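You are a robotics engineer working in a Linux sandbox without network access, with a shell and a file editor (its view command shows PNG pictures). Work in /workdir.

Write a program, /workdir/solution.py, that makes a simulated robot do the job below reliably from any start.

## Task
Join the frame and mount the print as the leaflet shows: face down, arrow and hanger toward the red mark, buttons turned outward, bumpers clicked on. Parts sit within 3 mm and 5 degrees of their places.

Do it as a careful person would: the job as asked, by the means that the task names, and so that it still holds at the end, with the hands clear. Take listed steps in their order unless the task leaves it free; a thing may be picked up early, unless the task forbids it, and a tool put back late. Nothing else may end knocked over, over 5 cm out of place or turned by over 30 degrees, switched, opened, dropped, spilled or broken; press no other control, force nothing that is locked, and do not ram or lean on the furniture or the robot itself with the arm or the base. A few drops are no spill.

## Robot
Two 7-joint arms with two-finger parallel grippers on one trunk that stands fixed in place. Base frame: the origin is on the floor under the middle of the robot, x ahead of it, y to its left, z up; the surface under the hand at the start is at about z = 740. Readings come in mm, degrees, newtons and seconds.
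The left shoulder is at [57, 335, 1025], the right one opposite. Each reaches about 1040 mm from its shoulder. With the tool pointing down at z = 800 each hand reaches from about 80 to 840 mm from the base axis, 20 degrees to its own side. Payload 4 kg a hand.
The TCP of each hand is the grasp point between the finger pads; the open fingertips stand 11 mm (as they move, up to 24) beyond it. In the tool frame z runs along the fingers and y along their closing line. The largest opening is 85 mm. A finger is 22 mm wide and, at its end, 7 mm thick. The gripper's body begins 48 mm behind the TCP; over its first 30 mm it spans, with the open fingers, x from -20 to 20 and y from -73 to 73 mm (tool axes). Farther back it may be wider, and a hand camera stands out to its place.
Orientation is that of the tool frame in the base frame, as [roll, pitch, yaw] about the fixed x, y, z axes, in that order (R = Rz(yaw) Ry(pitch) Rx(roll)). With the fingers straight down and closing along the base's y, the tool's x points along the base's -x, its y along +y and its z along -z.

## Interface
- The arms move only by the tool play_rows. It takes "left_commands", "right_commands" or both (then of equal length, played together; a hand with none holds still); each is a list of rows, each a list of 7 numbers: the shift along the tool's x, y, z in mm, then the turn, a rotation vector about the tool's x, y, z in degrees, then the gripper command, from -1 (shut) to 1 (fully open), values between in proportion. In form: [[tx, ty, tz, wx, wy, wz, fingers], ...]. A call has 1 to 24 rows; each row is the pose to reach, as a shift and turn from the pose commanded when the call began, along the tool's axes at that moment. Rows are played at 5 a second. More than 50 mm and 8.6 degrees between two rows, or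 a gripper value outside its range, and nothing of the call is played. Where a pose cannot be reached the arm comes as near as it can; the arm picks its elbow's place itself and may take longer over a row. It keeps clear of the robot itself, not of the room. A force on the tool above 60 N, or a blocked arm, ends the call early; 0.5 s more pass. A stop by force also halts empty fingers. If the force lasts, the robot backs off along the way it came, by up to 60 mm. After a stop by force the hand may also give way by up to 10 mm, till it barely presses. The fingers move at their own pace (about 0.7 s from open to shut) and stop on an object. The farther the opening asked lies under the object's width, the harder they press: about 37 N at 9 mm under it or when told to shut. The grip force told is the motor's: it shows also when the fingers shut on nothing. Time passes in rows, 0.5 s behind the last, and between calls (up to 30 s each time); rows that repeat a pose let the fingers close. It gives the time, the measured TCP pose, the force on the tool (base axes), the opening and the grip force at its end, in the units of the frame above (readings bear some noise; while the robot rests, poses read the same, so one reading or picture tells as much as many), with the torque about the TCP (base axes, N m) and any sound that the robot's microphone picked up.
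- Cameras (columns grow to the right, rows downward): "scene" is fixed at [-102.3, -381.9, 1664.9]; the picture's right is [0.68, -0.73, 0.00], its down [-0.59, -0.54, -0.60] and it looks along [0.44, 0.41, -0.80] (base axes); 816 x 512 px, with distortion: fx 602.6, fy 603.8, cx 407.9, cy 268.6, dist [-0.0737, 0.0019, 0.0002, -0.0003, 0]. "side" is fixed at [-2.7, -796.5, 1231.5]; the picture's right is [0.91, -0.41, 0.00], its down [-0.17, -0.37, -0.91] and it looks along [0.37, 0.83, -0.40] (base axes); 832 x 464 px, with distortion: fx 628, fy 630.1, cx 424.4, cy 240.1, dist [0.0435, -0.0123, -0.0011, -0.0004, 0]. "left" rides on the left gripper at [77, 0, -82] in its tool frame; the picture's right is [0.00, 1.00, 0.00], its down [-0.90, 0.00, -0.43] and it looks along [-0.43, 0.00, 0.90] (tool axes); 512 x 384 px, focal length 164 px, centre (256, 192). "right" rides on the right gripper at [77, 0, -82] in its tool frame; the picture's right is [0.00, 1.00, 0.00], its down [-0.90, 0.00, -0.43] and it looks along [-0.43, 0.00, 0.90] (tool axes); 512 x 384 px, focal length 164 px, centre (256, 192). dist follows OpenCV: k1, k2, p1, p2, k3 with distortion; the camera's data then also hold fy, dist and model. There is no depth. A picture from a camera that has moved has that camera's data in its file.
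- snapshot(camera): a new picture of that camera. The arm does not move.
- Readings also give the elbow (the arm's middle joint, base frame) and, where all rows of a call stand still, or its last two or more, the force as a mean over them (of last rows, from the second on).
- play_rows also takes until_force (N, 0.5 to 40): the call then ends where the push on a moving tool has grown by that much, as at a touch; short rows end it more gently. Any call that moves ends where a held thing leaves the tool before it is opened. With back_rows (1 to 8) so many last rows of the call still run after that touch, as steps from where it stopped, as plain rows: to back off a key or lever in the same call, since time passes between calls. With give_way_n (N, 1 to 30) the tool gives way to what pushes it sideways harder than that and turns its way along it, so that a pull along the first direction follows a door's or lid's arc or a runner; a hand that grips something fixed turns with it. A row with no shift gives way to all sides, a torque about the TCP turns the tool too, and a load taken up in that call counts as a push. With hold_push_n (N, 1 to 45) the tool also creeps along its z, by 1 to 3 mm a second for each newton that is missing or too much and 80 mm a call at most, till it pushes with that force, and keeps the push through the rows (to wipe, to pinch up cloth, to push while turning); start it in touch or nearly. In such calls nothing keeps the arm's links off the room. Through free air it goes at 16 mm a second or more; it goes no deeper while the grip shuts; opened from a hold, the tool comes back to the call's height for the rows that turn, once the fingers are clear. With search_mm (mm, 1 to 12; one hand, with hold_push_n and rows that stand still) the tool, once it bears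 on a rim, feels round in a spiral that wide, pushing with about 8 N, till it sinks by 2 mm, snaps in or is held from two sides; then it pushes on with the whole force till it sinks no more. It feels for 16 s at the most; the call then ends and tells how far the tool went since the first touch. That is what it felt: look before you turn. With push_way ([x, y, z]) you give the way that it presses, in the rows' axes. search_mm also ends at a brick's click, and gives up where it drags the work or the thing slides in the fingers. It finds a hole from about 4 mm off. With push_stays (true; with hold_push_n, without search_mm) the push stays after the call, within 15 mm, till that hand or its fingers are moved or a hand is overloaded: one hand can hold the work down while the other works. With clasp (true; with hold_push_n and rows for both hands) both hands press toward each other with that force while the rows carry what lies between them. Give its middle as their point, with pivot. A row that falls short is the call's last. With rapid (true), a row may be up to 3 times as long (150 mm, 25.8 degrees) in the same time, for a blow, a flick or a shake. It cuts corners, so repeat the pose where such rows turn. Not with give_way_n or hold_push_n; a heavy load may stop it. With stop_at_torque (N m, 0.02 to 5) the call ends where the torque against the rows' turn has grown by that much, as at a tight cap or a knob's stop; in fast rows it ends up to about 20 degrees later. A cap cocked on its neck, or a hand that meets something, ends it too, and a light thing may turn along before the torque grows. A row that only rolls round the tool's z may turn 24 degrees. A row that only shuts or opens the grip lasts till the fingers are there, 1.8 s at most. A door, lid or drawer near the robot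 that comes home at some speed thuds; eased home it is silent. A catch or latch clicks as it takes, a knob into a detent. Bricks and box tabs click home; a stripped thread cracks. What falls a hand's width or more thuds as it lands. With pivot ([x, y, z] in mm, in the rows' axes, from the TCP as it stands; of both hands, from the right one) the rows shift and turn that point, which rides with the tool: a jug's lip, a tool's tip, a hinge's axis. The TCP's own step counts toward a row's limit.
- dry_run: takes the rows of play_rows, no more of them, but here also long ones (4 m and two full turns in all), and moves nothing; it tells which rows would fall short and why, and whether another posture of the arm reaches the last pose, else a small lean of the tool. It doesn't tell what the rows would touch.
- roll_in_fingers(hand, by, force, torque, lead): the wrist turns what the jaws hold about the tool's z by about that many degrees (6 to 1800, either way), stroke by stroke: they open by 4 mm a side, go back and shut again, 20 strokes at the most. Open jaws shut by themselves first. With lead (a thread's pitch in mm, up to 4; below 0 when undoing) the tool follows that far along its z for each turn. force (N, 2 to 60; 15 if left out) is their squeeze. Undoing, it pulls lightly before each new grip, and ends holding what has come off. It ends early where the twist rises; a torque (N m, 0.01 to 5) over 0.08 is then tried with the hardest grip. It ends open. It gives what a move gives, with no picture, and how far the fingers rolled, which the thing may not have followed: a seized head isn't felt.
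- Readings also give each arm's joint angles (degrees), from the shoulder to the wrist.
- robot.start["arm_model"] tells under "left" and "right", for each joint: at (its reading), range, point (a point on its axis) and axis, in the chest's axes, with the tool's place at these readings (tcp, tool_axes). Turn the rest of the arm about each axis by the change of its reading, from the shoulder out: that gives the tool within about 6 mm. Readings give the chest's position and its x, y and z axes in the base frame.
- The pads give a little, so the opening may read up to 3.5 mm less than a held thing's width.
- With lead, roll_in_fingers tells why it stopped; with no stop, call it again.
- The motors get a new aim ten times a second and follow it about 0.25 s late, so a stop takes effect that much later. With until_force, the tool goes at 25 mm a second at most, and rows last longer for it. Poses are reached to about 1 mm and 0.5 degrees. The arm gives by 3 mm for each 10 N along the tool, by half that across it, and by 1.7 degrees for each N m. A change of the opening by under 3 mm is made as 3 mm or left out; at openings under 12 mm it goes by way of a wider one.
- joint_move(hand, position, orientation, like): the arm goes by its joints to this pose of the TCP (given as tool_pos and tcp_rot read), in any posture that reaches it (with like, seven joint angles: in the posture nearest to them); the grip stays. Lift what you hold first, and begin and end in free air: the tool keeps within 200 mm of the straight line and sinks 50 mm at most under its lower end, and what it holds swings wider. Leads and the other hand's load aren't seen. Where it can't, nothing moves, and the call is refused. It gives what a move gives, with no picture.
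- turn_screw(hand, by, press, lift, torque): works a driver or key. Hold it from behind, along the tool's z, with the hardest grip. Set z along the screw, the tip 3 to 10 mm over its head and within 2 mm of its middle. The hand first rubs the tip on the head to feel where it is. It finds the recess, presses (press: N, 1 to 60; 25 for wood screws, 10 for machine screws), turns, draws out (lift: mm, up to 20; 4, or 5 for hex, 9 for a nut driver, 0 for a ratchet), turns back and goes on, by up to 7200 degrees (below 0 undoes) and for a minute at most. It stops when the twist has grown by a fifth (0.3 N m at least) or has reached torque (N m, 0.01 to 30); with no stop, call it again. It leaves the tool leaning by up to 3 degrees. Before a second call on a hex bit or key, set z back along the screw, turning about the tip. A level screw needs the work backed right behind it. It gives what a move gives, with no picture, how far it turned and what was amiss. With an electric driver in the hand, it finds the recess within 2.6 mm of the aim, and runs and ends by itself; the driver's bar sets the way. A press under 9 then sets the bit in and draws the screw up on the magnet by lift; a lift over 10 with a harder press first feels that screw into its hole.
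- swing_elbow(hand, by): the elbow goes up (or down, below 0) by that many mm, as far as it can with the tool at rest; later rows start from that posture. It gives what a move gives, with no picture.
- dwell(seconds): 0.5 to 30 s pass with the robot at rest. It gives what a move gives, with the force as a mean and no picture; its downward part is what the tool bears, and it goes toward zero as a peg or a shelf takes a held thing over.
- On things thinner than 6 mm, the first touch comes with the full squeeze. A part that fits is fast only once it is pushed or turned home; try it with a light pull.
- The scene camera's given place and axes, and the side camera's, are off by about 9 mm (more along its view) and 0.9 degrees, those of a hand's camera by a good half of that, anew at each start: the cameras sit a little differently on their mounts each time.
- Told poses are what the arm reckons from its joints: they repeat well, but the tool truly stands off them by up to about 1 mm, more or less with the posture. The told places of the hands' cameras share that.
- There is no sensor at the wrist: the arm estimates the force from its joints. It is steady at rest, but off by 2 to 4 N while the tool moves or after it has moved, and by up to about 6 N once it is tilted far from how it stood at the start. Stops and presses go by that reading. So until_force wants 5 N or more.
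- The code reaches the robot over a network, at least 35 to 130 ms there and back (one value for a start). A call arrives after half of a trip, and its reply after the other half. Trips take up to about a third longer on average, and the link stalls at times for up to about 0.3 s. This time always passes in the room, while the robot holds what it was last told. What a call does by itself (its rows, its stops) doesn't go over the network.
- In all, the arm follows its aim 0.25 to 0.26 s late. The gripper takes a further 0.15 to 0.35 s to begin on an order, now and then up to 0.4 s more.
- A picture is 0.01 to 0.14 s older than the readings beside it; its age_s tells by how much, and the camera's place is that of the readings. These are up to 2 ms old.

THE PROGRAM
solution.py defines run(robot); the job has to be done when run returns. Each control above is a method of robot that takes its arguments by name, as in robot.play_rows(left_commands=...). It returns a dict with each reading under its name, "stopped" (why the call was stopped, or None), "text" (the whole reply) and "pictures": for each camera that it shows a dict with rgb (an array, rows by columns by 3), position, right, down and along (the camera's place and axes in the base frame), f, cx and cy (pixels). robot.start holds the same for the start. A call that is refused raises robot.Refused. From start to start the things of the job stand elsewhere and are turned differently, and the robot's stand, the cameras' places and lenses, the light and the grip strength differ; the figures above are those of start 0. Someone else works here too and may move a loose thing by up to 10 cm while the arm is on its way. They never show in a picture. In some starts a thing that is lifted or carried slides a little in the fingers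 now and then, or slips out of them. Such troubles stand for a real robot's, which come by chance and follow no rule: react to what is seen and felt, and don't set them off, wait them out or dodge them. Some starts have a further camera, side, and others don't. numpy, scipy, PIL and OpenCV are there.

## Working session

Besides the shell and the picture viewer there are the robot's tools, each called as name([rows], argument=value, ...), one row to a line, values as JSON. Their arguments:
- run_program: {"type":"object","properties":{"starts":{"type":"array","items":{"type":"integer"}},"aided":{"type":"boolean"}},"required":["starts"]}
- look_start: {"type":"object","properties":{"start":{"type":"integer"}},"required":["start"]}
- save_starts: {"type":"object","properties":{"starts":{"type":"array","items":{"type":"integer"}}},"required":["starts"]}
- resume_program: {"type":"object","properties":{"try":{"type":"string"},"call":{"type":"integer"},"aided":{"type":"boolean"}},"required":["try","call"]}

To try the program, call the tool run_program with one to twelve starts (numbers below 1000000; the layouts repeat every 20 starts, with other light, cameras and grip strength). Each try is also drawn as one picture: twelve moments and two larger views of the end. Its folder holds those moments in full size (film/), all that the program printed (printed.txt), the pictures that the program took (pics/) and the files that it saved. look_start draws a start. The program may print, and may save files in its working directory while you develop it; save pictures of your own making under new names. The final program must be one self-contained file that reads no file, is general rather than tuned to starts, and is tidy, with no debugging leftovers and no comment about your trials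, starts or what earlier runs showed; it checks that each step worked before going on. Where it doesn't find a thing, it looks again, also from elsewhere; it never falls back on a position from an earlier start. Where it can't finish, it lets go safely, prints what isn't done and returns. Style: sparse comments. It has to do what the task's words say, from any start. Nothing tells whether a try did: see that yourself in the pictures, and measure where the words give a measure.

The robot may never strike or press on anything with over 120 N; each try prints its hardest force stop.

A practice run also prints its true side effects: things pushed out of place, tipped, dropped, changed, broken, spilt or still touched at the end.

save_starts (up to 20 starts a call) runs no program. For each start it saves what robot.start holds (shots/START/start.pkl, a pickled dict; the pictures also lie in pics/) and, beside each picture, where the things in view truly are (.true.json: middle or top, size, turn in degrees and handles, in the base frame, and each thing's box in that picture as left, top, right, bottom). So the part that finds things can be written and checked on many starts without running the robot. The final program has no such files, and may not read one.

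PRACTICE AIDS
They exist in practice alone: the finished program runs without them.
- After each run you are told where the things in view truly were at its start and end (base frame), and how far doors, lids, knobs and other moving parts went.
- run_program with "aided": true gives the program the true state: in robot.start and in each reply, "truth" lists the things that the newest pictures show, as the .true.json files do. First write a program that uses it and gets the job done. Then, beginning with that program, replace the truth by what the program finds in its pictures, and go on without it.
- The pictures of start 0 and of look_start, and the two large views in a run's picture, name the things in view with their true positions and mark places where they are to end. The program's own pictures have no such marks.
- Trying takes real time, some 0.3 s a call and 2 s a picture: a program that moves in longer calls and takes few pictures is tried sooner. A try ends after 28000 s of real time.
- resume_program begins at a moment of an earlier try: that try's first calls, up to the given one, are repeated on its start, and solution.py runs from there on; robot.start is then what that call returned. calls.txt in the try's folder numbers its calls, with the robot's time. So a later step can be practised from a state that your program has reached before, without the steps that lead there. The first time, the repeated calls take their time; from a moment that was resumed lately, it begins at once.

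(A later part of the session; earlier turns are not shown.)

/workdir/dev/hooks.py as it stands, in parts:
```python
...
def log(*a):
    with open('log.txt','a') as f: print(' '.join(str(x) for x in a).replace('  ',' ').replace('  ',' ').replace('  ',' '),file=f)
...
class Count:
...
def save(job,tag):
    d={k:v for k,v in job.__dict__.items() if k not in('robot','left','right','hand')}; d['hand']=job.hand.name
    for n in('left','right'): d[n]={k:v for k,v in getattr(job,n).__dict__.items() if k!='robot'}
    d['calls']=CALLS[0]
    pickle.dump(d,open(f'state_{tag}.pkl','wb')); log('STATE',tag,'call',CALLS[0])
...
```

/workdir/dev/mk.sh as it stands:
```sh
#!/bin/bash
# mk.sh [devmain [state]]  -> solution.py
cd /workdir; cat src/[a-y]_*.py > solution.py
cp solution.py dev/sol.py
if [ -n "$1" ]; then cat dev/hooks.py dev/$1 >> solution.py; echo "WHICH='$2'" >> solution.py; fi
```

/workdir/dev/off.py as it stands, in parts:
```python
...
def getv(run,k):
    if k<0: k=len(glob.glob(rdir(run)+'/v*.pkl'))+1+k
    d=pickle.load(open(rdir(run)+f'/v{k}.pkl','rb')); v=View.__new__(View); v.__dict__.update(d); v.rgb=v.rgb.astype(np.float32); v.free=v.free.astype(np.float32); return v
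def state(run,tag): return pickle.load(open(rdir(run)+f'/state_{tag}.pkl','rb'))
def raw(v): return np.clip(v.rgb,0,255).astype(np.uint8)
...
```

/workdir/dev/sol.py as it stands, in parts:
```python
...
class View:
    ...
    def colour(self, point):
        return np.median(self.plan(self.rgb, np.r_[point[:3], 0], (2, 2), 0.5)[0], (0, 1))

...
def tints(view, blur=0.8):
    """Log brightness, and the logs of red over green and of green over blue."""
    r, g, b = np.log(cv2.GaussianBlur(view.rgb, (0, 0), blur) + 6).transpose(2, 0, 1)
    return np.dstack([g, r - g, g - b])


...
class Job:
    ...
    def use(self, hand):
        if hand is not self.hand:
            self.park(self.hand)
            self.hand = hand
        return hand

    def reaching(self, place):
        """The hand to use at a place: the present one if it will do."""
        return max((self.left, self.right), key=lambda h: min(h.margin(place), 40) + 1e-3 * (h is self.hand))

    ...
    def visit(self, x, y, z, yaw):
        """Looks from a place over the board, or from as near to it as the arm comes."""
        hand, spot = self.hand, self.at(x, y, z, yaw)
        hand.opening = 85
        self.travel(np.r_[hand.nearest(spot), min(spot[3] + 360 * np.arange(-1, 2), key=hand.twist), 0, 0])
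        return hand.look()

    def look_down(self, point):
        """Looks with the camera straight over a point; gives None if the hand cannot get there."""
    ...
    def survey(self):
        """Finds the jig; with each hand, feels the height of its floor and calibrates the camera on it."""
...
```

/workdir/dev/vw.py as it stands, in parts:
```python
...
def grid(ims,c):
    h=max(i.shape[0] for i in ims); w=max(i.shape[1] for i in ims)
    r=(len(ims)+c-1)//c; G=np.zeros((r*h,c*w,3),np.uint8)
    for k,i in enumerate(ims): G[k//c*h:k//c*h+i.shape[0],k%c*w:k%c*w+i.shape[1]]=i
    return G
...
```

View /workdir/view/q1.png

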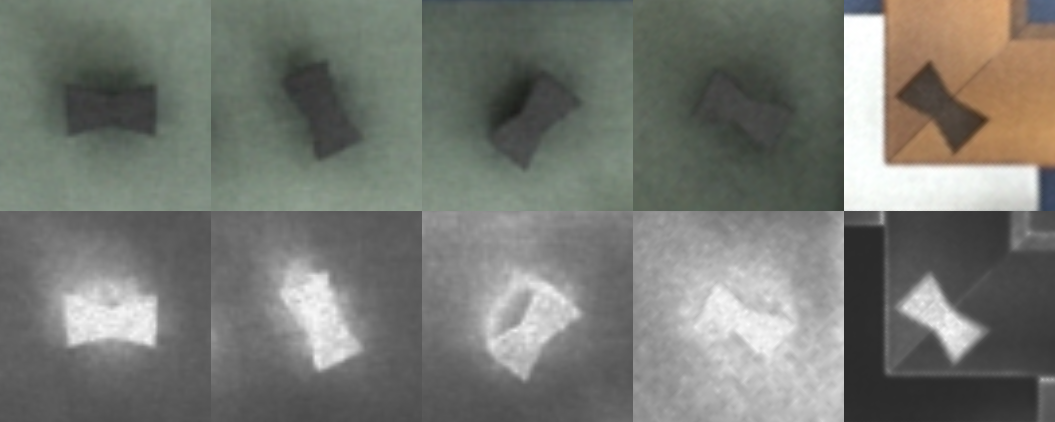

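```bash
cd /workdir/dev && cat tb1.py; grep -v '^#' ../runs/030_start7/log.txt | cut -c1-200 | head -70
```

```text
def tr(job,name):
    o=job.robot.snapshot(camera=job.hand.name)
    return [t for t in o.get('truth',[]) if name in t['name']]
def near(job,name,p):
    T=tr(job,name); t=min(T,key=lambda t:apart(t['centre'],p)); log('TRUE',t); return t
def travel(job,pose):
    hand=job.hand; pose=np.array(pose,float)
    hand.height(max(hand.want[2],835)); hand.go([*pose[:2],835],pose[3],pose[4:])
def pick(job,p,yaw,pitch,z,opening=28):
    hand=job.hand; hand.opening=opening
    pose=np.r_[0,0,0,yaw,rz(yaw)[:2,1]*pitch]; pose[:3]=np.r_[p[:2],z]-tip(14)*axes(pose)[:,2]
    travel(job,pose); hand.settle(pose[:3]+[0,0,18],yaw); hand.height(pose[2],step=4,until_force=7); log('gap',hand.grip(0)); hand.height(835)
def put(job,spot,pitch,yaw):
    hand=job.hand
    pose=np.r_[0,0,0,yaw,rz(yaw)[:2,1]*pitch]; pose[:3]=spot[:3]-tip(14)*axes(pose)[:,2]
    travel(job,pose); hand.height(pose[2]+22); hand.height(pose[2],step=2,until_force=6); log('put',hand.pose[2]-pose[2])
    hand.grip(hand.gap+12); hand.height(835)
def views(job,name,p):
    hand=job.hand; hand.opening=85
    hand.go([*hand.want[:2],850],lean=(0,0))
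    hand.go([*p[:2],880],-90); t=near(job,name,p); p=np.array(t['centre'],float)
    for yaw,d in (-90,77),(-180,77),(-180,20),(-225,120):
        hand.go(beside(np.r_[p[:2],823,yaw],d,0,0),yaw,(0,0)); hand.look()
    return t
def run(robot):
    job=match(robot,'023_*/state_mould'); hand=job.use(job.right)
    hand.opening=85; job.visit(-60,0,905,0)
    K=[t for t in tr(job,'key')]; B=tr(job,'bumper'); log(K,B)
    K.sort(key=lambda t:-clearance(np.r_[t['centre'][:2],782,t['yaw'],0,0],gripper(30),job.blocks())); B.sort(key=lambda t:t['centre'][1])
    def y(a,per=180): return min(hand.yaws(a,per),key=hand.twist)
    k=K[0]; pick(job,k['centre'],y(k['yaw']+90),-25,BOARD+6); put(job,job.at(0,30,FLOOR),50,-180); t=views(job,'key',job.at(0,30,0))
    pick(job,t['centre'],-180,-25,FLOOR+5.5); put(job,job.at(0,30,FLOOR),50,-180); t=views(job,'key',job.at(0,30,0))
    pick(job,t['centre'],y(t['yaw']),-25,FLOOR+6); put(job,job.at(0,30,FLOOR),50,-180); t=views(job,'key',job.at(0,30,0))
    b=B[0]; pick(job,b['centre'],-180,-25,BOARD+5.5); put(job,job.at(0,-30,FLOOR),50,-180); t=views(job,'bumper',job.at(0,-30,0))
    for _ in range(3):
        pick(job,t['centre'],-180,-25,FLOOR+5.5); put(job,job.at(0,-30,FLOOR),50,-180); t=views(job,'bumper',job.at(0,-30,0))
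MATCH 216.1 [('023_start7/state_mould', 0.0), ('023_start13/state_mould', 3.2), ('023_start0/state_mould', 9.6)]
VIEW 1 right [406.59 -1.26 904.67 0. 0.1 -0.2 ]
[{'name': 'butterfly key', 'centre': [301.0, 0.0, 758.0], 'size': [18.0, 11.0, 13.0], 'yaw': -33.0, 'tilt': 0, 'foot_top_z': [752.0, 765.0]}, {'name': 'butterfly key', 'centre': [328.0, -100.0, 758.0]
gap 18.0
put 8.726952081936247
TRUE {'name': 'butterfly key', 'centre': [465.0, 30.0, 767.0], 'size': [18.0, 11.0, 13.0], 'yaw': -91.0, 'tilt': 90, 'foot_top_z': [762.0, 773.0]}
VIEW 2 right [464.02 -47.7 822.1 -89.9 0. -0.2 ]
VIEW 3 right [ 387.66 29.46 821.93 -180.1 -0.4 0.1 ]
VIEW 4 right [ 444.4 28.99 821.9 -180. 0.2 0. ]
VIEW 5 right [ 379.45 114.94 822. -225.1 -0.07 0.07]
gap 18.0
put 8.626952081936224
TRUE {'name': 'butterfly key', 'centre': [465.0, 29.0, 768.0], 'size': [18.0, 11.0, 13.0], 'yaw': -90.0, 'tilt': 180, 'foot_top_z': [762.0, 775.0]}
VIEW 6 right [464.52 -48.33 822. -90.1 -0.3 0.1 ]
VIEW 7 right [ 387.43 27.92 822.54 -179.9 -0.1 0.4 ]
VIEW 8 right [ 444.04 28.07 822.26 -179.9 0. -0.1 ]
VIEW 9 right [ 379.95 113.25 822.6 -225. -0.07 0.07]
gap 10.8
put 9.82695208193627
TRUE {'name': 'butterfly key', 'centre': [463.0, 29.0, 771.0], 'size': [18.0, 11.0, 13.0], 'yaw': -158.0, 'tilt': 90, 'foot_top_z': [762.0, 780.0]}
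VIEW 10 right [462.47 -48.84 822.63 -89.8 -0.1 -0. ]
VIEW 11 right [ 385.96 29.06 822.13 -180. -0.1 0.1 ]
VIEW 12 right [ 442.54 28.66 822.46 -180. -0.1 -0.1 ]
VIEW 13 right [ 378.05 113.64 822.4 -225.1 -0.07 0.07]
gap 13.7
put 8.82695208193627
TRUE {'name': 'wall bumper', 'centre': [465.0, -32.0, 769.0], 'size': [14.0, 14.0, 11.0], 'yaw': 90.0, 'tilt': 90, 'foot_top_z': [760.0, 777.0]}
VIEW 14 right [ 464.96 -110.06 822.16 -90. 0.1 0.1 ]
VIEW 15 right [ 388.4 -32.71 821.7 -180.1 -0.1 0. ]
VIEW 16 right [ 444.84 -33.11 822.26 -180.1 -0.1 -0.1 ]
VIEW 17 right [ 380.05 51.93 822.5 -225.2 -0.14 -0.28]
gap 13.7
put 8.926952081936292
TRUE {'name': 'wall bumper', 'centre': [463.0, -31.0, 767.0], 'size': [14.0, 14.0, 11.0], 'yaw': 162.0, 'tilt': 180, 'foot_top_z': [762.0, 773.0]}
VIEW 18 right [ 461.95 -108.56 821.96 -90.2 0.1 0.2 ]
VIEW 19 right [ 385.19 -31.22 821.63 -179.9 -0.2 -0.2 ]
VIEW 20 right [ 442.94 -31.64 822.26 -180.3 -0.1 -0.1 ]
VIEW 21 right [ 377.65 53.24 822.03 -225. -0.21 -0.07]
gap 13.2
put 8.726952081936247
TRUE {'name': 'wall bumper', 'centre': [465.0, -31.0, 769.0], 'size': [14.0, 14.0, 11.0], 'yaw': 92.0, 'tilt': 90, 'foot_top_z': [760.0, 777.0]}
VIEW 22 right [ 464.85 -109. 822.7 -89.9 -0. 0.2 ]
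VIEW 23 right [ 387.29 -31.33 821.93 -180. -0.3 -0.2 ]
VIEW 24 right [ 444.9 -31.39 822.6 -179.9 0.1 0. ]
VIEW 25 right [ 379.95 53.54 822.36 -225. -0.14 0. ]
gap 13.7
put 8.82695208193627
TRUE {'name': 'wall bumper', 'centre': [463.0, -30.0, 767.0], 'size': [14.0, 14.0, 11.0], 'yaw': 18.0, 'tilt': 0, 'foot_top_z': [762.0, 773.0]}
VIEW 26 right [ 462.73 -107.9 822.4 -90.2 -0. -0. ]
VIEW 27 right [ 386.34 -30.51 821.96 -180.1 -0.1 -0.1 ]
VIEW 28 right [ 442.24 -30.45 822.26 -180.1 -0.2 -0.1 ]
VIEW 29 right [ 377.95 54.35 822.26 -225. -0.07 -0.07]
```

```bash
cd /workdir && cat > dev/k3.py <<'E'
def run(robot):
    job=Job(Count(robot)); job.survey(); save(job,9)
    seen={}
    def take(T):
        for t in T:
            if 'key' in t['name'] or 'bumper' in t['name']: seen[(t['name'],tuple(t['centre']))]=t
    take(robot.start['truth'])
    job.visit(-60,0,930,0); take(job.hand.robot.last['truth'])
    out=[]
    for t in seen.values():
        p=np.array(t['centre'],float)
        job.use(job.reaching(np.r_[p[:2],830])).opening=30
        v=job.look_down(p+[2,-2,0])
        out.append((t,NV[0] if v else None)); log('PART',t,out[-1][1])
    pickle.dump(out,open('parts.pkl','wb'))
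E
dev/mk.sh k3.py
```

```text
(no output)
```

run_program(starts=[21,22,23,24,25,26,28,30,32,35], aided=true)

```text
start 21: the program ran to its end; ended at 130 s after 95 calls; force stops 0; side effects: none; picture: runs/033_start21/film.png
truly, at the start (base frame, mm): long moulding middle [597.0, -293.0, 761.0], turned -65.0 degrees; long moulding middle [394.0, -272.0, 761.0], turned 92.0 degrees; short moulding middle [485.0, -250.0, 761.0], turned -90.0 degrees; short moulding middle [314.0, -296.0, 761.0], turned -107.0 degrees; butterfly key middle [314.0, 74.0, 758.0], turned 99.0 degrees; butterfly key middle [337.0, 119.0, 758.0], turned 178.0 degrees; butterfly key middle [354.0, -105.0, 758.0], turned 15.0 degrees; butterfly key middle [302.0, -46.0, 758.0], turned 15.0 degrees; acrylic sheet middle [302.0, 345.0, 817.0], turned -90.0 degrees; large window mount middle [388.0, 345.0, 817.0], turned -90.0 degrees; river print middle [473.0, 345.0, 817.0], turned 90.0 degrees; buttoned back middle [557.0, 345.0, 817.0], turned -90.0 degrees; wall bumper middle [333.0, 18.0, 757.0], turned 72.0 degrees; wall bumper middle [431.0, -107.0, 757.0], turned 49.0 degrees; upper right frame button middle [554.0, 303.0, 871.0], turned to -0.0 degrees (shut 90.0, open 0.0); joining jig middle [467.0, 50.0, 761.0], turned -90.0 degrees
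truly, at the end (base frame, mm): long moulding middle [597.0, -293.0, 761.0], turned -65.0 degrees; long moulding middle [394.0, -272.0, 761.0], turned 92.0 degrees; short moulding middle [485.0, -250.0, 761.0], turned -90.0 degrees; short moulding middle [314.0, -296.0, 761.0], turned -107.0 degrees; butterfly key middle [314.0, 74.0, 758.0], turned 99.0 degrees; butterfly key middle [337.0, 119.0, 758.0], turned 178.0 degrees; butterfly key middle [354.0, -105.0, 758.0], turned 15.0 degrees; butterfly key middle [302.0, -46.0, 758.0], turned 15.0 degrees; acrylic sheet middle [302.0, 345.0, 817.0], turned -90.0 degrees; large window mount middle [388.0, 345.0, 817.0], turned -90.0 degrees; river print middle [473.0, 345.0, 817.0], turned 90.0 degrees; buttoned back middle [557.0, 345.0, 817.0], turned -90.0 degrees; wall bumper middle [333.0, 18.0, 757.0], turned 72.0 degrees; wall bumper middle [431.0, -107.0, 757.0], turned 49.0 degrees; joining jig middle [467.0, 50.0, 761.0], turned -90.0 degrees; joining board middle [437.0, 50.0, 755.0], turned -90.0 degrees
truly, parts that move: upper right frame button turns from 90 (shut) to 0 (open) degrees: -0 at the start, -0 to -0 on the way, -0 at the end; upper left frame button turns from 90 (shut) to 0 (open) degrees: -0 at the start, -0 to -0 on the way, -0 at the end; right frame button turns from 90 (shut) to 0 (open) degrees: 0 at the start, 0 to 0 on the way, 0 at the end

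start 22: the program ran to its end; ended at 131 s after 97 calls; force stops 0; side effects: none; picture: runs/033_start22/film.png
truly, at the start (base frame, mm): long moulding middle [511.0, -306.0, 761.0], turned 105.0 degrees; long moulding middle [355.0, -250.0, 761.0], turned -90.0 degrees; short moulding middle [435.0, -250.0, 761.0], turned -90.0 degrees; short moulding middle [266.0, -183.0, 761.0], turned -92.0 degrees; butterfly key middle [252.0, 180.0, 758.0], turned -90.0 degrees; butterfly key middle [280.0, 16.0, 758.0], turned -66.0 degrees; butterfly key middle [284.0, 108.0, 758.0], turned 30.0 degrees; butterfly key middle [286.0, -33.0, 758.0], turned -19.0 degrees; acrylic sheet middle [252.0, 345.0, 817.0], turned -90.0 degrees; large window mount middle [338.0, 345.0, 817.0], turned -90.0 degrees; river print middle [423.0, 345.0, 817.0], turned 90.0 degrees; buttoned back middle [508.0, 345.0, 817.0], turned -90.0 degrees; wall bumper middle [252.0, 75.0, 757.0], turned -90.0 degrees; wall bumper middle [252.0, 25.0, 757.0], turned -90.0 degrees; upper right frame button middle [504.0, 303.0, 871.0], turned to -0.0 degrees (shut 90.0, open 0.0); upper left frame button middle [504.0, 383.0, 871.0], turned to -0.0 degrees (shut 90.0, open 0.0)
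truly, at the end (base frame, mm): long moulding middle [511.0, -306.0, 761.0], turned 104.0 degrees; long moulding middle [355.0, -250.0, 761.0], turned -90.0 degrees; short moulding middle [435.0, -250.0, 761.0], turned -90.0 degrees; short moulding middle [266.0, -183.0, 761.0], turned -92.0 degrees; butterfly key middle [252.0, 180.0, 758.0], turned -90.0 degrees; butterfly key middle [280.0, 16.0, 758.0], turned -66.0 degrees; butterfly key middle [284.0, 108.0, 758.0], turned 30.0 degrees; butterfly key middle [286.0, -33.0, 758.0], turned -19.0 degrees; acrylic sheet middle [252.0, 345.0, 817.0], turned -90.0 degrees; large window mount middle [338.0, 345.0, 817.0], turned -90.0 degrees; river print middle [423.0, 345.0, 817.0], turned 90.0 degrees; buttoned back middle [508.0, 345.0, 817.0], turned -90.0 degrees; wall bumper middle [252.0, 75.0, 757.0], turned -90.0 degrees; wall bumper middle [252.0, 25.0, 757.0], turned -90.0 degrees; joining board middle [387.0, 50.0, 755.0], turned -90.0 degrees; joining jig middle [417.0, 50.0, 761.0], turned -90.0 degrees
truly, parts that move: upper right frame button turns from 90 (shut) to 0 (open) degrees: -0 at the start, -0 to -0 on the way, -0 at the end; upper left frame button turns from 90 (shut) to 0 (open) degrees: -0 at the start, -0 to -0 on the way, -0 at the end; right frame button turns from 90 (shut) to 0 (open) degrees: 0 at the start, 0 to 0 on the way, 0 at the end

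start 23: the program ran to its end; ended at 129 s after 97 calls; force stops 0; side effects: none; picture: runs/033_start23/film.png
truly, at the start (base frame, mm): long moulding middle [527.0, -221.0, 761.0], turned 90.0 degrees; long moulding middle [355.0, -150.0, 761.0], turned -90.0 degrees; short moulding middle [435.0, -150.0, 761.0], turned -90.0 degrees; short moulding middle [275.0, -150.0, 761.0], turned -90.0 degrees; butterfly key middle [275.0, 230.0, 758.0], turned -87.0 degrees; butterfly key middle [280.0, 308.0, 758.0], turned -43.0 degrees; butterfly key middle [289.0, 93.0, 758.0], turned -70.0 degrees; butterfly key middle [283.0, 55.0, 758.0], turned -152.0 degrees; acrylic sheet middle [252.0, 445.0, 817.0], turned -90.0 degrees; large window mount middle [338.0, 445.0, 817.0], turned -90.0 degrees; river print middle [423.0, 445.0, 817.0], turned 90.0 degrees; buttoned back middle [507.0, 445.0, 817.0], turned -90.0 degrees; wall bumper middle [281.0, -5.0, 757.0], turned 167.0 degrees; wall bumper middle [275.0, 140.0, 757.0], turned -17.0 degrees; upper right frame button middle [504.0, 403.0, 871.0], turned to -0.0 degrees (shut 90.0, open 0.0); right frame button middle [505.0, 366.0, 815.0], turned to 0.0 degrees (shut 90.0, open 0.0)
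truly, at the end (base frame, mm): long moulding middle [527.0, -221.0, 761.0], turned 90.0 degrees; long moulding middle [355.0, -150.0, 761.0], turned -90.0 degrees; short moulding middle [435.0, -150.0, 761.0], turned -90.0 degrees; short moulding middle [275.0, -150.0, 761.0], turned -90.0 degrees; butterfly key middle [275.0, 230.0, 758.0], turned -87.0 degrees; butterfly key middle [280.0, 308.0, 758.0], turned -43.0 degrees; butterfly key middle [289.0, 93.0, 758.0], turned -70.0 degrees; butterfly key middle [283.0, 55.0, 758.0], turned -152.0 degrees; acrylic sheet middle [252.0, 445.0, 817.0], turned -90.0 degrees; large window mount middle [338.0, 445.0, 817.0], turned -90.0 degrees; river print middle [423.0, 445.0, 817.0], turned 90.0 degrees; buttoned back middle [507.0, 445.0, 817.0], turned -90.0 degrees; wall bumper middle [281.0, -5.0, 757.0], turned 167.0 degrees; wall bumper middle [275.0, 140.0, 757.0], turned -17.0 degrees; joining board middle [387.0, 150.0, 755.0], turned -90.0 degrees; joining jig middle [417.0, 150.0, 761.0], turned -90.0 degrees
truly, parts that move: upper right frame button turns from 90 (shut) to 0 (open) degrees: -0 at the start, -0 to -0 on the way, -0 at the end; right frame button turns from 90 (shut) to 0 (open) degrees: 0 at the start, 0 to 0 on the way, 0 at the end; upper left frame button turns from 90 (shut) to 0 (open) degrees: -0 at the start, -0 to -0 on the way, -0 at the end

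start 24: the program crashed; ended at 33 s after 17 calls; force stops 0; side effects: none; picture: runs/033_start24/film.png
truly, at the start (base frame, mm): long moulding middle [515.0, -150.0, 761.0], turned -90.0 degrees; long moulding middle [354.0, -198.0, 761.0], turned -88.0 degrees; short moulding middle [435.0, -150.0, 761.0], turned -90.0 degrees; short moulding middle [281.0, -196.0, 761.0], turned 80.0 degrees; butterfly key middle [267.0, 301.0, 758.0], turned 160.0 degrees; butterfly key middle [286.0, 214.0, 758.0], turned 17.0 degrees; butterfly key middle [283.0, 163.0, 758.0], turned -140.0 degrees; butterfly key middle [284.0, 90.0, 758.0], turned 97.0 degrees; acrylic sheet middle [252.0, 445.0, 817.0], turned -90.0 degrees; large window mount middle [338.0, 445.0, 817.0], turned -90.0 degrees; river print middle [423.0, 445.0, 817.0], turned 90.0 degrees; buttoned back middle [507.0, 445.0, 817.0], turned -90.0 degrees; wall bumper middle [306.0, 310.0, 757.0], turned 31.0 degrees; wall bumper middle [252.0, 125.0, 757.0], turned -90.0 degrees; upper left frame button middle [504.0, 483.0, 871.0], turned to -0.0 degrees (shut 90.0, open 0.0); upper right frame button middle [504.0, 403.0, 871.0], turned to -0.0 degrees (shut 90.0, open 0.0)
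truly, at the end (base frame, mm): long moulding middle [515.0, -150.0, 761.0], turned -90.0 degrees; long moulding middle [354.0, -198.0, 761.0], turned -88.0 degrees; short moulding middle [435.0, -150.0, 761.0], turned -90.0 degrees; short moulding middle [281.0, -196.0, 761.0], turned 80.0 degrees; butterfly key middle [267.0, 301.0, 758.0], turned 160.0 degrees; butterfly key middle [286.0, 214.0, 758.0], turned 17.0 degrees; butterfly key middle [283.0, 163.0, 758.0], turned -140.0 degrees; butterfly key middle [284.0, 90.0, 758.0], turned 97.0 degrees; acrylic sheet middle [252.0, 445.0, 817.0], turned -90.0 degrees; large window mount middle [338.0, 445.0, 817.0], turned -90.0 degrees; river print middle [423.0, 445.0, 817.0], turned 90.0 degrees; buttoned back middle [507.0, 445.0, 817.0], turned -90.0 degrees; wall bumper middle [306.0, 310.0, 757.0], turned 31.0 degrees; wall bumper middle [252.0, 125.0, 757.0], turned -90.0 degrees; upper right frame button middle [504.0, 403.0, 871.0], turned to -0.0 degrees (shut 90.0, open 0.0); upper left frame button middle [504.0, 483.0, 871.0], turned to -0.0 degrees (shut 90.0, open 0.0)
truly, parts that move: upper left frame button turns from 90 (shut) to 0 (open) degrees: -0 at the start, -0 to -0 on the way, -0 at the end; upper right frame button turns from 90 (shut) to 0 (open) degrees: -0 at the start, -0 to -0 on the way, -0 at the end
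Traceback (most recent call last):
  File "solution.py", line 1424, in run
    job=Job(Count(robot)); job.survey(); save(job,9)
                           ~~~~~~~~~~^^
  File "solution.py", line 793, in survey
    raise Trouble("the jig was not found")
<run_path>.Trouble: the jig was not found

start 25: the program ran to its end; ended at 140 s after 96 calls; force stops 0; side effects: none; picture: runs/033_start25/film.png
truly, at the start (base frame, mm): long moulding middle [596.0, -341.0, 761.0], turned -120.0 degrees; long moulding middle [432.0, -268.0, 761.0], turned 93.0 degrees; short moulding middle [485.0, -300.0, 761.0], turned -90.0 degrees; short moulding middle [304.0, -382.0, 761.0], turned -76.0 degrees; butterfly key middle [424.0, 157.0, 758.0], turned 65.0 degrees; butterfly key middle [560.0, 160.0, 758.0], turned 83.0 degrees; butterfly key middle [341.0, -156.0, 758.0], turned 177.0 degrees; butterfly key middle [312.0, -94.0, 758.0], turned 51.0 degrees; acrylic sheet middle [302.0, 295.0, 817.0], turned -90.0 degrees; large window mount middle [388.0, 295.0, 817.0], turned -90.0 degrees; river print middle [473.0, 295.0, 817.0], turned 90.0 degrees; buttoned back middle [558.0, 295.0, 817.0], turned -90.0 degrees; wall bumper middle [335.0, 4.0, 757.0], turned 79.0 degrees; wall bumper middle [302.0, -25.0, 757.0], turned -90.0 degrees; upper right frame button middle [554.0, 253.0, 871.0], turned to -0.0 degrees (shut 90.0, open 0.0); right frame button middle [555.0, 216.0, 815.0], turned to 0.0 degrees (shut 90.0, open 0.0)
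truly, at the end (base frame, mm): long moulding middle [596.0, -341.0, 761.0], turned -120.0 degrees; long moulding middle [432.0, -268.0, 761.0], turned 93.0 degrees; short moulding middle [485.0, -300.0, 761.0], turned -90.0 degrees; short moulding middle [304.0, -382.0, 761.0], turned -76.0 degrees; butterfly key middle [424.0, 157.0, 758.0], turned 65.0 degrees; butterfly key middle [560.0, 160.0, 758.0], turned 83.0 degrees; butterfly key middle [341.0, -156.0, 758.0], turned 177.0 degrees; butterfly key middle [312.0, -94.0, 758.0], turned 51.0 degrees; acrylic sheet middle [302.0, 295.0, 817.0], turned -90.0 degrees; large window mount middle [388.0, 295.0, 817.0], turned -90.0 degrees; river print middle [473.0, 295.0, 817.0], turned 90.0 degrees; buttoned back middle [558.0, 295.0, 817.0], turned -90.0 degrees; wall bumper middle [335.0, 4.0, 757.0], turned 79.0 degrees; wall bumper middle [302.0, -25.0, 757.0], turned -90.0 degrees; joining board middle [437.0, 0.0, 755.0], turned -90.0 degrees; joining jig middle [467.0, 0.0, 761.0], turned -90.0 degrees
truly, parts that move: upper right frame button turns from 90 (shut) to 0 (open) degrees: -0 at the start, -0 to -0 on the way, -0 at the end; right frame button turns from 90 (shut) to 0 (open) degrees: 0 at the start, 0 to 0 on the way, 0 at the end; upper left frame button turns from 90 (shut) to 0 (open) degrees: -0 at the start, -0 to -0 on the way, -0 at the end; left frame button turns from 90 (shut) to 0 (open) degrees: 0 at the start, 0 to 0 on the way, 0 at the end

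start 26: the program ran to its end; ended at 149 s after 97 calls; force stops 0; side effects: none; picture: runs/033_start26/film.png
truly, at the start (base frame, mm): long moulding middle [565.0, -350.0, 761.0], turned -90.0 degrees; long moulding middle [405.0, -350.0, 761.0], turned -90.0 degrees; short moulding middle [487.0, -448.0, 761.0], turned 89.0 degrees; short moulding middle [281.0, -281.0, 761.0], turned 102.0 degrees; butterfly key middle [310.0, 96.0, 758.0], turned -23.0 degrees; butterfly key middle [324.0, 26.0, 758.0], turned -63.0 degrees; butterfly key middle [333.0, -62.0, 758.0], turned 3.0 degrees; butterfly key middle [589.0, -207.0, 758.0], turned -127.0 degrees; acrylic sheet middle [302.0, 245.0, 817.0], turned -90.0 degrees; large window mount middle [388.0, 245.0, 817.0], turned -90.0 degrees; river print middle [473.0, 245.0, 817.0], turned 90.0 degrees; buttoned back middle [557.0, 245.0, 817.0], turned -90.0 degrees; wall bumper middle [339.0, -117.0, 757.0], turned 174.0 degrees; wall bumper middle [302.0, -8.0, 757.0], turned 0.0 degrees; upper right frame button middle [554.0, 203.0, 871.0], turned to -0.0 degrees (shut 90.0, open 0.0); right frame button middle [555.0, 166.0, 815.0], turned to 0.0 degrees (shut 90.0, open 0.0)
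truly, at the end (base frame, mm): long moulding middle [565.0, -350.0, 761.0], turned -90.0 degrees; long moulding middle [405.0, -350.0, 761.0], turned -90.0 degrees; short moulding middle [487.0, -448.0, 761.0], turned 89.0 degrees; short moulding middle [281.0, -281.0, 761.0], turned 102.0 degrees; butterfly key middle [310.0, 96.0, 758.0], turned -23.0 degrees; butterfly key middle [324.0, 26.0, 758.0], turned -63.0 degrees; butterfly key middle [333.0, -62.0, 758.0], turned 3.0 degrees; butterfly key middle [589.0, -207.0, 758.0], turned -127.0 degrees; acrylic sheet middle [302.0, 245.0, 817.0], turned -90.0 degrees; large window mount middle [388.0, 245.0, 817.0], turned -90.0 degrees; river print middle [473.0, 245.0, 817.0], turned 90.0 degrees; buttoned back middle [557.0, 245.0, 817.0], turned -90.0 degrees; wall bumper middle [339.0, -117.0, 757.0], turned 174.0 degrees; wall bumper middle [302.0, -8.0, 757.0], turned 0.0 degrees; joining board middle [437.0, -50.0, 755.0], turned -90.0 degrees; joining jig middle [467.0, -50.0, 761.0], turned -90.0 degrees
truly, parts that move: upper right frame button turns from 90 (shut) to 0 (open) degrees: -0 at the start, -0 to -0 on the way, -0 at the end; right frame button turns from 90 (shut) to 0 (open) degrees: 0 at the start, 0 to 0 on the way, 0 at the end; upper left frame button turns from 90 (shut) to 0 (open) degrees: -0 at the start, -0 to -0 on the way, -0 at the end; left frame button turns from 90 (shut) to 0 (open) degrees: 0 at the start, 0 to 0 on the way, 0 at the end

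start 28: the program ran to its end; ended at 162 s after 99 calls; force stops 0; side effects: none; picture: runs/033_start28/film.png
truly, at the start (base frame, mm): long moulding middle [565.0, -150.0, 761.0], turned -90.0 degrees; long moulding middle [405.0, -150.0, 761.0], turned -90.0 degrees; short moulding middle [486.0, -156.0, 761.0], turned 77.0 degrees; short moulding middle [314.0, -216.0, 761.0], turned 105.0 degrees; butterfly key middle [323.0, 254.0, 758.0], turned 88.0 degrees; butterfly key middle [375.0, 308.0, 758.0], turned -27.0 degrees; butterfly key middle [335.0, 56.0, 758.0], turned -3.0 degrees; butterfly key middle [309.0, 210.0, 758.0], turned -162.0 degrees; acrylic sheet middle [302.0, 445.0, 817.0], turned -90.0 degrees; large window mount middle [388.0, 445.0, 817.0], turned -90.0 degrees; river print middle [473.0, 445.0, 817.0], turned 90.0 degrees; buttoned back middle [557.0, 445.0, 817.0], turned -90.0 degrees; wall bumper middle [343.0, -9.0, 757.0], turned 177.0 degrees; wall bumper middle [328.0, 88.0, 757.0], turned -87.0 degrees; upper right frame button middle [554.0, 403.0, 871.0], turned to -0.0 degrees (shut 90.0, open 0.0); upper left frame button middle [554.0, 483.0, 871.0], turned to -0.0 degrees (shut 90.0, open 0.0)
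truly, at the end (base frame, mm): long moulding middle [565.0, -150.0, 761.0], turned -90.0 degrees; long moulding middle [405.0, -150.0, 761.0], turned -90.0 degrees; short moulding middle [486.0, -156.0, 761.0], turned 77.0 degrees; short moulding middle [314.0, -216.0, 761.0], turned 105.0 degrees; butterfly key middle [323.0, 254.0, 758.0], turned 88.0 degrees; butterfly key middle [375.0, 308.0, 758.0], turned -27.0 degrees; butterfly key middle [335.0, 56.0, 758.0], turned -3.0 degrees; butterfly key middle [309.0, 210.0, 758.0], turned -162.0 degrees; acrylic sheet middle [302.0, 445.0, 817.0], turned -90.0 degrees; large window mount middle [388.0, 445.0, 817.0], turned -90.0 degrees; river print middle [473.0, 445.0, 817.0], turned 90.0 degrees; buttoned back middle [557.0, 445.0, 817.0], turned -90.0 degrees; wall bumper middle [343.0, -9.0, 757.0], turned 177.0 degrees; wall bumper middle [328.0, 88.0, 757.0], turned -87.0 degrees; joining board middle [437.0, 150.0, 755.0], turned -90.0 degrees; joining jig middle [467.0, 150.0, 761.0], turned -90.0 degrees
truly, parts that move: upper right frame button turns from 90 (shut) to 0 (open) degrees: -0 at the start, -0 to -0 on the way, -0 at the end; upper left frame button turns from 90 (shut) to 0 (open) degrees: -0 at the start, -0 to -0 on the way, -0 at the end; right frame button turns from 90 (shut) to 0 (open) degrees: 0 at the start, 0 to 0 on the way, 0 at the end

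start 30: the program ran to its end; ended at 147 s after 98 calls; force stops 0; side effects: none; picture: runs/033_start30/film.png
truly, at the start (base frame, mm): long moulding middle [594.0, -180.0, 761.0], turned 86.0 degrees; long moulding middle [405.0, -150.0, 761.0], turned -90.0 degrees; short moulding middle [485.0, -150.0, 761.0], turned -90.0 degrees; short moulding middle [331.0, -211.0, 761.0], turned 106.0 degrees; butterfly key middle [306.0, 308.0, 758.0], turned 91.0 degrees; butterfly key middle [318.0, 215.0, 758.0], turned -155.0 degrees; butterfly key middle [420.0, -5.0, 758.0], turned 4.0 degrees; butterfly key middle [318.0, 50.0, 758.0], turned 35.0 degrees; acrylic sheet middle [302.0, 445.0, 817.0], turned -90.0 degrees; large window mount middle [388.0, 445.0, 817.0], turned -90.0 degrees; river print middle [473.0, 445.0, 817.0], turned 90.0 degrees; buttoned back middle [557.0, 445.0, 817.0], turned -90.0 degrees; wall bumper middle [431.0, 304.0, 757.0], turned 112.0 degrees; wall bumper middle [332.0, 102.0, 757.0], turned -13.0 degrees; upper right frame button middle [554.0, 403.0, 871.0], turned to -0.0 degrees (shut 90.0, open 0.0); upper left frame button middle [554.0, 483.0, 871.0], turned to -0.0 degrees (shut 90.0, open 0.0)
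truly, at the end (base frame, mm): long moulding middle [594.0, -180.0, 761.0], turned 86.0 degrees; long moulding middle [405.0, -150.0, 761.0], turned -90.0 degrees; short moulding middle [485.0, -150.0, 761.0], turned -90.0 degrees; short moulding middle [331.0, -211.0, 761.0], turned 106.0 degrees; butterfly key middle [306.0, 308.0, 758.0], turned 91.0 degrees; butterfly key middle [318.0, 215.0, 758.0], turned -155.0 degrees; butterfly key middle [420.0, -5.0, 758.0], turned 4.0 degrees; butterfly key middle [318.0, 50.0, 758.0], turned 35.0 degrees; acrylic sheet middle [302.0, 445.0, 817.0], turned -90.0 degrees; large window mount middle [388.0, 445.0, 817.0], turned -90.0 degrees; river print middle [473.0, 445.0, 817.0], turned 90.0 degrees; buttoned back middle [557.0, 445.0, 817.0], turned -90.0 degrees; wall bumper middle [431.0, 304.0, 757.0], turned 112.0 degrees; wall bumper middle [332.0, 102.0, 757.0], turned -13.0 degrees; joining board middle [437.0, 150.0, 755.0], turned -90.0 degrees; joining jig middle [467.0, 150.0, 761.0], turned -90.0 degrees
truly, parts that move: upper right frame button turns from 90 (shut) to 0 (open) degrees: -0 at the start, -0 to -0 on the way, -0 at the end; upper left frame button turns from 90 (shut) to 0 (open) degrees: -0 at the start, -0 to -0 on the way, -0 at the end; right frame button turns from 90 (shut) to 0 (open) degrees: 0 at the start, 0 to 0 on the way, 0 at the end

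start 32: the program ran to its end; ended at 133 s after 98 calls; force stops 0; side effects: none; picture: runs/033_start32/film.png
truly, at the start (base frame, mm): long moulding middle [565.0, -200.0, 761.0], turned -90.0 degrees; long moulding middle [414.0, -183.0, 761.0], turned -84.0 degrees; short moulding middle [485.0, -200.0, 761.0], turned -90.0 degrees; short moulding middle [299.0, -192.0, 761.0], turned 115.0 degrees; butterfly key middle [306.0, 259.0, 758.0], turned 139.0 degrees; butterfly key middle [330.0, 131.0, 758.0], turned 63.0 degrees; butterfly key middle [302.0, 20.0, 758.0], turned -90.0 degrees; butterfly key middle [306.0, -55.0, 758.0], turned -102.0 degrees; acrylic sheet middle [302.0, 395.0, 817.0], turned -90.0 degrees; large window mount middle [388.0, 395.0, 817.0], turned -90.0 degrees; river print middle [473.0, 395.0, 817.0], turned 90.0 degrees; buttoned back middle [557.0, 395.0, 817.0], turned -90.0 degrees; wall bumper middle [397.0, 255.0, 757.0], turned -63.0 degrees; wall bumper middle [327.0, 100.0, 757.0], turned -179.0 degrees; upper right frame button middle [554.0, 353.0, 871.0], turned to -0.0 degrees (shut 90.0, open 0.0); right frame button middle [555.0, 316.0, 815.0], turned to 0.0 degrees (shut 90.0, open 0.0)
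truly, at the end (base frame, mm): long moulding middle [565.0, -200.0, 761.0], turned -90.0 degrees; long moulding middle [414.0, -183.0, 761.0], turned -84.0 degrees; short moulding middle [485.0, -200.0, 761.0], turned -90.0 degrees; short moulding middle [299.0, -192.0, 761.0], turned 115.0 degrees; butterfly key middle [306.0, 259.0, 758.0], turned 139.0 degrees; butterfly key middle [330.0, 131.0, 758.0], turned 63.0 degrees; butterfly key middle [302.0, 20.0, 758.0], turned -90.0 degrees; butterfly key middle [306.0, -55.0, 758.0], turned -102.0 degrees; acrylic sheet middle [302.0, 395.0, 817.0], turned -90.0 degrees; large window mount middle [388.0, 395.0, 817.0], turned -90.0 degrees; river print middle [473.0, 395.0, 817.0], turned 90.0 degrees; buttoned back middle [557.0, 395.0, 817.0], turned -90.0 degrees; wall bumper middle [397.0, 255.0, 757.0], turned -63.0 degrees; wall bumper middle [327.0, 100.0, 757.0], turned -179.0 degrees; joining board middle [437.0, 100.0, 755.0], turned -90.0 degrees; joining jig middle [467.0, 100.0, 761.0], turned -90.0 degrees
truly, parts that move: upper right frame button turns from 90 (shut) to 0 (open) degrees: -0 at the start, -0 to -0 on the way, -0 at the end; right frame button turns from 90 (shut) to 0 (open) degrees: 0 at the start, 0 to 0 on the way, 0 at the end; upper left frame button turns from 90 (shut) to 0 (open) degrees: -0 at the start, -0 to -0 on the way, -0 at the end

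start 35: the program ran to its end; ended at 133 s after 97 calls; force stops 0; side effects: none; picture: runs/033_start35/film.png
truly, at the start (base frame, mm): long moulding middle [569.0, -258.0, 760.0], turned 77.0 degrees; long moulding middle [355.0, -200.0, 761.0], turned -90.0 degrees; short moulding middle [408.0, -148.0, 761.0], turned 91.0 degrees; short moulding middle [269.0, -289.0, 761.0], turned 65.0 degrees; butterfly key middle [331.0, 259.0, 758.0], turned 0.0 degrees; butterfly key middle [279.0, 186.0, 758.0], turned -25.0 degrees; butterfly key middle [268.0, 16.0, 758.0], turned 50.0 degrees; butterfly key middle [550.0, 13.0, 758.0], turned 10.0 degrees; acrylic sheet middle [252.0, 395.0, 817.0], turned -90.0 degrees; large window mount middle [338.0, 395.0, 817.0], turned -90.0 degrees; river print middle [423.0, 395.0, 817.0], turned 90.0 degrees; buttoned back middle [508.0, 395.0, 817.0], turned -90.0 degrees; wall bumper middle [260.0, 155.0, 757.0], turned 27.0 degrees; wall bumper middle [264.0, 91.0, 757.0], turned 163.0 degrees; upper right frame button middle [504.0, 353.0, 871.0], turned to -0.0 degrees (shut 90.0, open 0.0); right frame button middle [505.0, 316.0, 815.0], turned to -0.0 degrees (shut 90.0, open 0.0)
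truly, at the end (base frame, mm): long moulding middle [569.0, -258.0, 760.0], turned 77.0 degrees; long moulding middle [355.0, -200.0, 761.0], turned -90.0 degrees; short moulding middle [408.0, -148.0, 761.0], turned 91.0 degrees; short moulding middle [269.0, -289.0, 761.0], turned 65.0 degrees; butterfly key middle [331.0, 259.0, 758.0], turned 0.0 degrees; butterfly key middle [279.0, 186.0, 758.0], turned -25.0 degrees; butterfly key middle [268.0, 16.0, 758.0], turned 50.0 degrees; butterfly key middle [550.0, 13.0, 758.0], turned 10.0 degrees; acrylic sheet middle [252.0, 395.0, 817.0], turned -90.0 degrees; large window mount middle [338.0, 395.0, 817.0], turned -90.0 degrees; river print middle [423.0, 395.0, 817.0], turned 90.0 degrees; buttoned back middle [508.0, 395.0, 817.0], turned -90.0 degrees; wall bumper middle [260.0, 155.0, 757.0], turned 27.0 degrees; wall bumper middle [264.0, 91.0, 757.0], turned 163.0 degrees; joining board middle [387.0, 100.0, 755.0], turned -90.0 degrees; upper left frame button middle [504.0, 433.0, 871.0], turned to -0.0 degrees (shut 90.0, open 0.0)
truly, parts that move: upper right frame button turns from 90 (shut) to 0 (open) degrees: -0 at the start, -0 to -0 on the way, -0 at the end; right frame button turns from 90 (shut) to 0 (open) degrees: -0 at the start, -0 to -0 on the way, 0 at the end; upper left frame button turns from 90 (shut) to 0 (open) degrees: -0 at the start, -0 to -0 on the way, -0 at the end
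```

```bash
cd /workdir/dev && cat > q2.py <<'E'
from off import *
ims=[]
for k in 1,2:
    v=getv((33,24),k); ims.append(raw(v))
    t=tints(v); ims.append(np.dstack([np.uint8(np.clip(128-200*(t[...,1]+t[...,2]),0,255))]*3))
    print(v.pose)
    for p in ([417,150,762],[417+98,150,762],[417,0,752],[350,100,762]): print(p, v.colour(np.array(p,float)))
vw.save('q2',vw.grid(ims,2))
for s in (21,22,23,25,26,28,30,32,35):
    v=getv((33,s),1); j=state((33,s),9)['jig']; t=tints(v)
    print(s,[ (v.colour(np.r_[j[:2]+d,z]).round()) for d,z in(([0,0],762),([98,0],762),([-150,-150],752),([100,107],770))])
E
python3 q2.py
```

```text
[441.24   0.91 998.43  -0.1    0.1   -0.1 ]
[417, 150, 762] [ 98.93 101.71 123.13]
[515, 150, 762] [214.66  64.17  65.52]
[417, 0, 752] [131.98 116.29  91.54]
[350, 100, 762] [114.95 114.53 131.79]
[442.56 130.22 998.57  -0.1   -0.1    0.1 ]
[417, 150, 762] [ 97.42  97.91 116.2 ]
[515, 150, 762] [219.89  69.02  69.72]
[417, 0, 752] [130.14 114.97  90.59]
[350, 100, 762] [115.88 112.88 130.24]
21 [array([ 80., 103., 140.], dtype=float32), array([195.,  82., 106.], dtype=float32), array([124., 137., 123.], dtype=float32), array([168., 165., 156.], dtype=float32)]
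22 [array([ 88., 107., 142.], dtype=float32), array([204.,  64.,  73.], dtype=float32), array([73., 54., 35.], dtype=float32), array([175., 166., 154.], dtype=float32)]
23 [array([ 75.,  94., 125.], dtype=float32), array([132.,  73.,  92.], dtype=float32), array([125., 129., 113.], dtype=float32), array([139., 127., 113.], dtype=float32)]
25 [array([ 93., 110., 144.], dtype=float32), array([221.,  77.,  85.], dtype=float32), array([144., 145., 126.], dtype=float32), array([196., 176., 160.], dtype=float32)]
26 [array([ 78.,  98., 132.], dtype=float32), array([192.,  67.,  74.], dtype=float32), array([122., 132., 115.], dtype=float32), array([177., 171., 161.], dtype=float32)]
28 [array([125., 159., 212.], dtype=float32), array([216.,  91., 105.], dtype=float32), array([203., 214., 192.], dtype=float32), array([207., 192., 170.], dtype=float32)]
30 [array([ 85., 110., 152.], dtype=float32), array([184.,  88., 118.], dtype=float32), array([130., 142., 129.], dtype=float32), array([163., 160., 152.], dtype=float32)]
32 [array([ 78.,  96., 129.], dtype=float32), array([107.,  98., 118.], dtype=float32), array([120., 126., 107.], dtype=float32), array([159., 140., 114.], dtype=float32)]
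35 [array([ 84., 102., 134.], dtype=float32), array([174.,  72.,  87.], dtype=float32), array([133., 139., 122.], dtype=float32), array([161., 151., 139.], dtype=float32)]
```

View /workdir/view/q2.png

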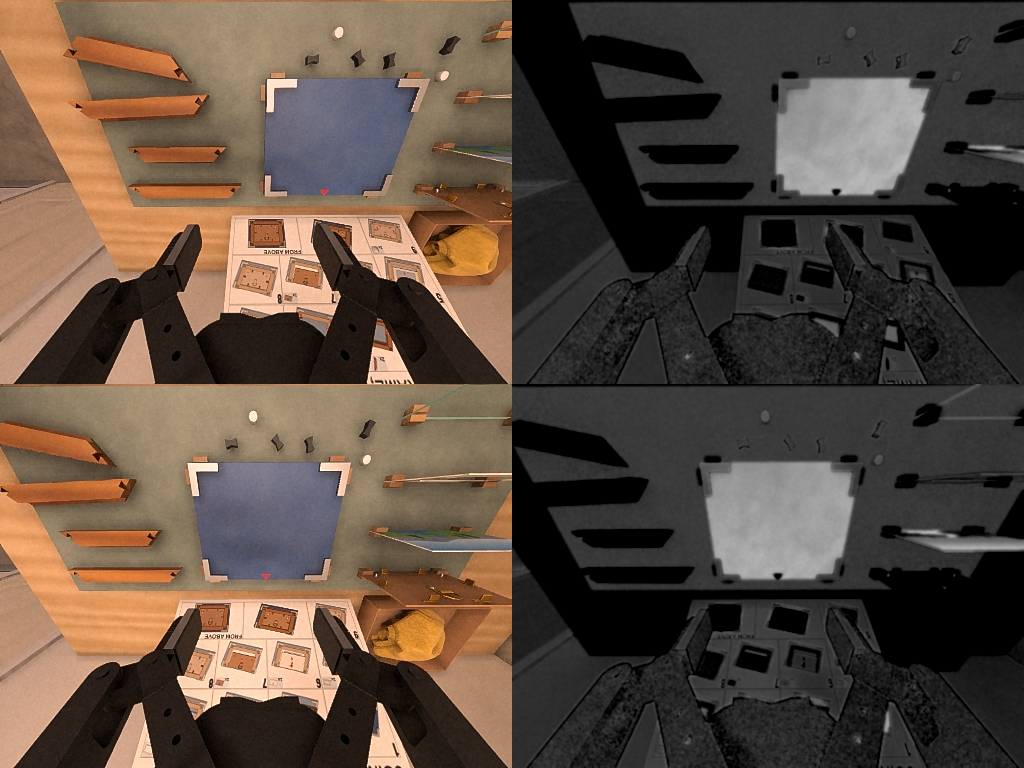

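save_starts(starts=[20,21,22,23,24,25,26,27,28,29,30,31,32,33,34,35,36,37,38,39])

```text
shots/20: start.pkl, pics/000_scene.true.json, pics/000_right.true.json, pics/000_left.true.json, pics/000_side.true.json
shots/21: start.pkl, pics/000_scene.true.json, pics/000_right.true.json, pics/000_left.true.json, pics/000_side.true.json
shots/22: start.pkl, pics/000_scene.true.json, pics/000_right.true.json, pics/000_left.true.json, pics/000_side.true.json
shots/23: start.pkl, pics/000_scene.true.json, pics/000_right.true.json, pics/000_left.true.json, pics/000_side.true.json
shots/24: start.pkl, pics/000_scene.true.json, pics/000_right.true.json, pics/000_left.true.json, pics/000_side.true.json
shots/25: start.pkl, pics/000_scene.true.json, pics/000_right.true.json, pics/000_left.true.json, pics/000_side.true.json
shots/26: start.pkl, pics/000_scene.true.json, pics/000_right.true.json, pics/000_left.true.json, pics/000_side.true.json
shots/27: start.pkl, pics/000_scene.true.json, pics/000_right.true.json, pics/000_left.true.json, pics/000_side.true.json
shots/28: start.pkl, pics/000_scene.true.json, pics/000_right.true.json, pics/000_left.true.json, pics/000_side.true.json
shots/29: start.pkl, pics/000_scene.true.json, pics/000_right.true.json, pics/000_left.true.json, pics/000_side.true.json
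shots/30: start.pkl, pics/000_scene.true.json, pics/000_right.true.json, pics/000_left.true.json, pics/000_side.true.json
shots/31: start.pkl, pics/000_scene.true.json, pics/000_right.true.json, pics/000_left.true.json, pics/000_side.true.json
shots/32: start.pkl, pics/000_scene.true.json, pics/000_right.true.json, pics/000_left.true.json, pics/000_side.true.json
shots/33: start.pkl, pics/000_scene.true.json, pics/000_right.true.json, pics/000_left.true.json, pics/000_side.true.json
shots/34: start.pkl, pics/000_scene.true.json, pics/000_right.true.json, pics/000_left.true.json, pics/000_side.true.json
shots/35: start.pkl, pics/000_scene.true.json, pics/000_right.true.json, pics/000_left.true.json, pics/000_side.true.json
shots/36: start.pkl, pics/000_scene.true.json, pics/000_right.true.json, pics/000_left.true.json, pics/000_side.true.json
shots/37: start.pkl, pics/000_scene.true.json, pics/000_right.true.json, pics/000_left.true.json, pics/000_side.true.json
shots/38: start.pkl, pics/000_scene.true.json, pics/000_right.true.json, pics/000_left.true.json, pics/000_side.true.json
shots/39: start.pkl, pics/000_scene.true.json, pics/000_right.true.json, pics/000_left.true.json, pics/000_side.true.json
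```

save_starts(starts=[40,41,42,43,44,45,46,47,48,49,50,51,52,53,54,55,56,57,58,59])

```text
shots/40: start.pkl, pics/000_scene.true.json, pics/000_right.true.json, pics/000_left.true.json, pics/000_side.true.json
shots/41: start.pkl, pics/000_scene.true.json, pics/000_right.true.json, pics/000_left.true.json, pics/000_side.true.json
shots/42: start.pkl, pics/000_scene.true.json, pics/000_right.true.json, pics/000_left.true.json, pics/000_side.true.json
shots/43: start.pkl, pics/000_scene.true.json, pics/000_right.true.json, pics/000_left.true.json, pics/000_side.true.json
shots/44: start.pkl, pics/000_scene.true.json, pics/000_right.true.json, pics/000_left.true.json, pics/000_side.true.json
shots/45: start.pkl, pics/000_scene.true.json, pics/000_right.true.json, pics/000_left.true.json, pics/000_side.true.json
shots/46: start.pkl, pics/000_scene.true.json, pics/000_right.true.json, pics/000_left.true.json, pics/000_side.true.json
shots/47: start.pkl, pics/000_scene.true.json, pics/000_right.true.json, pics/000_left.true.json, pics/000_side.true.json
shots/48: start.pkl, pics/000_scene.true.json, pics/000_right.true.json, pics/000_left.true.json, pics/000_side.true.json
shots/49: start.pkl, pics/000_scene.true.json, pics/000_right.true.json, pics/000_left.true.json, pics/000_side.true.json
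shots/50: start.pkl, pics/000_scene.true.json, pics/000_right.true.json, pics/000_left.true.json, pics/000_side.true.json
shots/51: start.pkl, pics/000_scene.true.json, pics/000_right.true.json, pics/000_left.true.json, pics/000_side.true.json
shots/52: start.pkl, pics/000_scene.true.json, pics/000_right.true.json, pics/000_left.true.json, pics/000_side.true.json
shots/53: start.pkl, pics/000_scene.true.json, pics/000_right.true.json, pics/000_left.true.json, pics/000_side.true.json
shots/54: start.pkl, pics/000_scene.true.json, pics/000_right.true.json, pics/000_left.true.json, pics/000_side.true.json
shots/55: start.pkl, pics/000_scene.true.json, pics/000_right.true.json, pics/000_left.true.json, pics/000_side.true.json
shots/56: start.pkl, pics/000_scene.true.json, pics/000_right.true.json, pics/000_left.true.json, pics/000_side.true.json
shots/57: start.pkl, pics/000_scene.true.json, pics/000_right.true.json, pics/000_left.true.json, pics/000_side.true.json
shots/58: start.pkl, pics/000_scene.true.json, pics/000_right.true.json, pics/000_left.true.json, pics/000_side.true.json
shots/59: start.pkl, pics/000_scene.true.json, pics/000_right.true.json, pics/000_left.true.json, pics/000_side.true.json
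```

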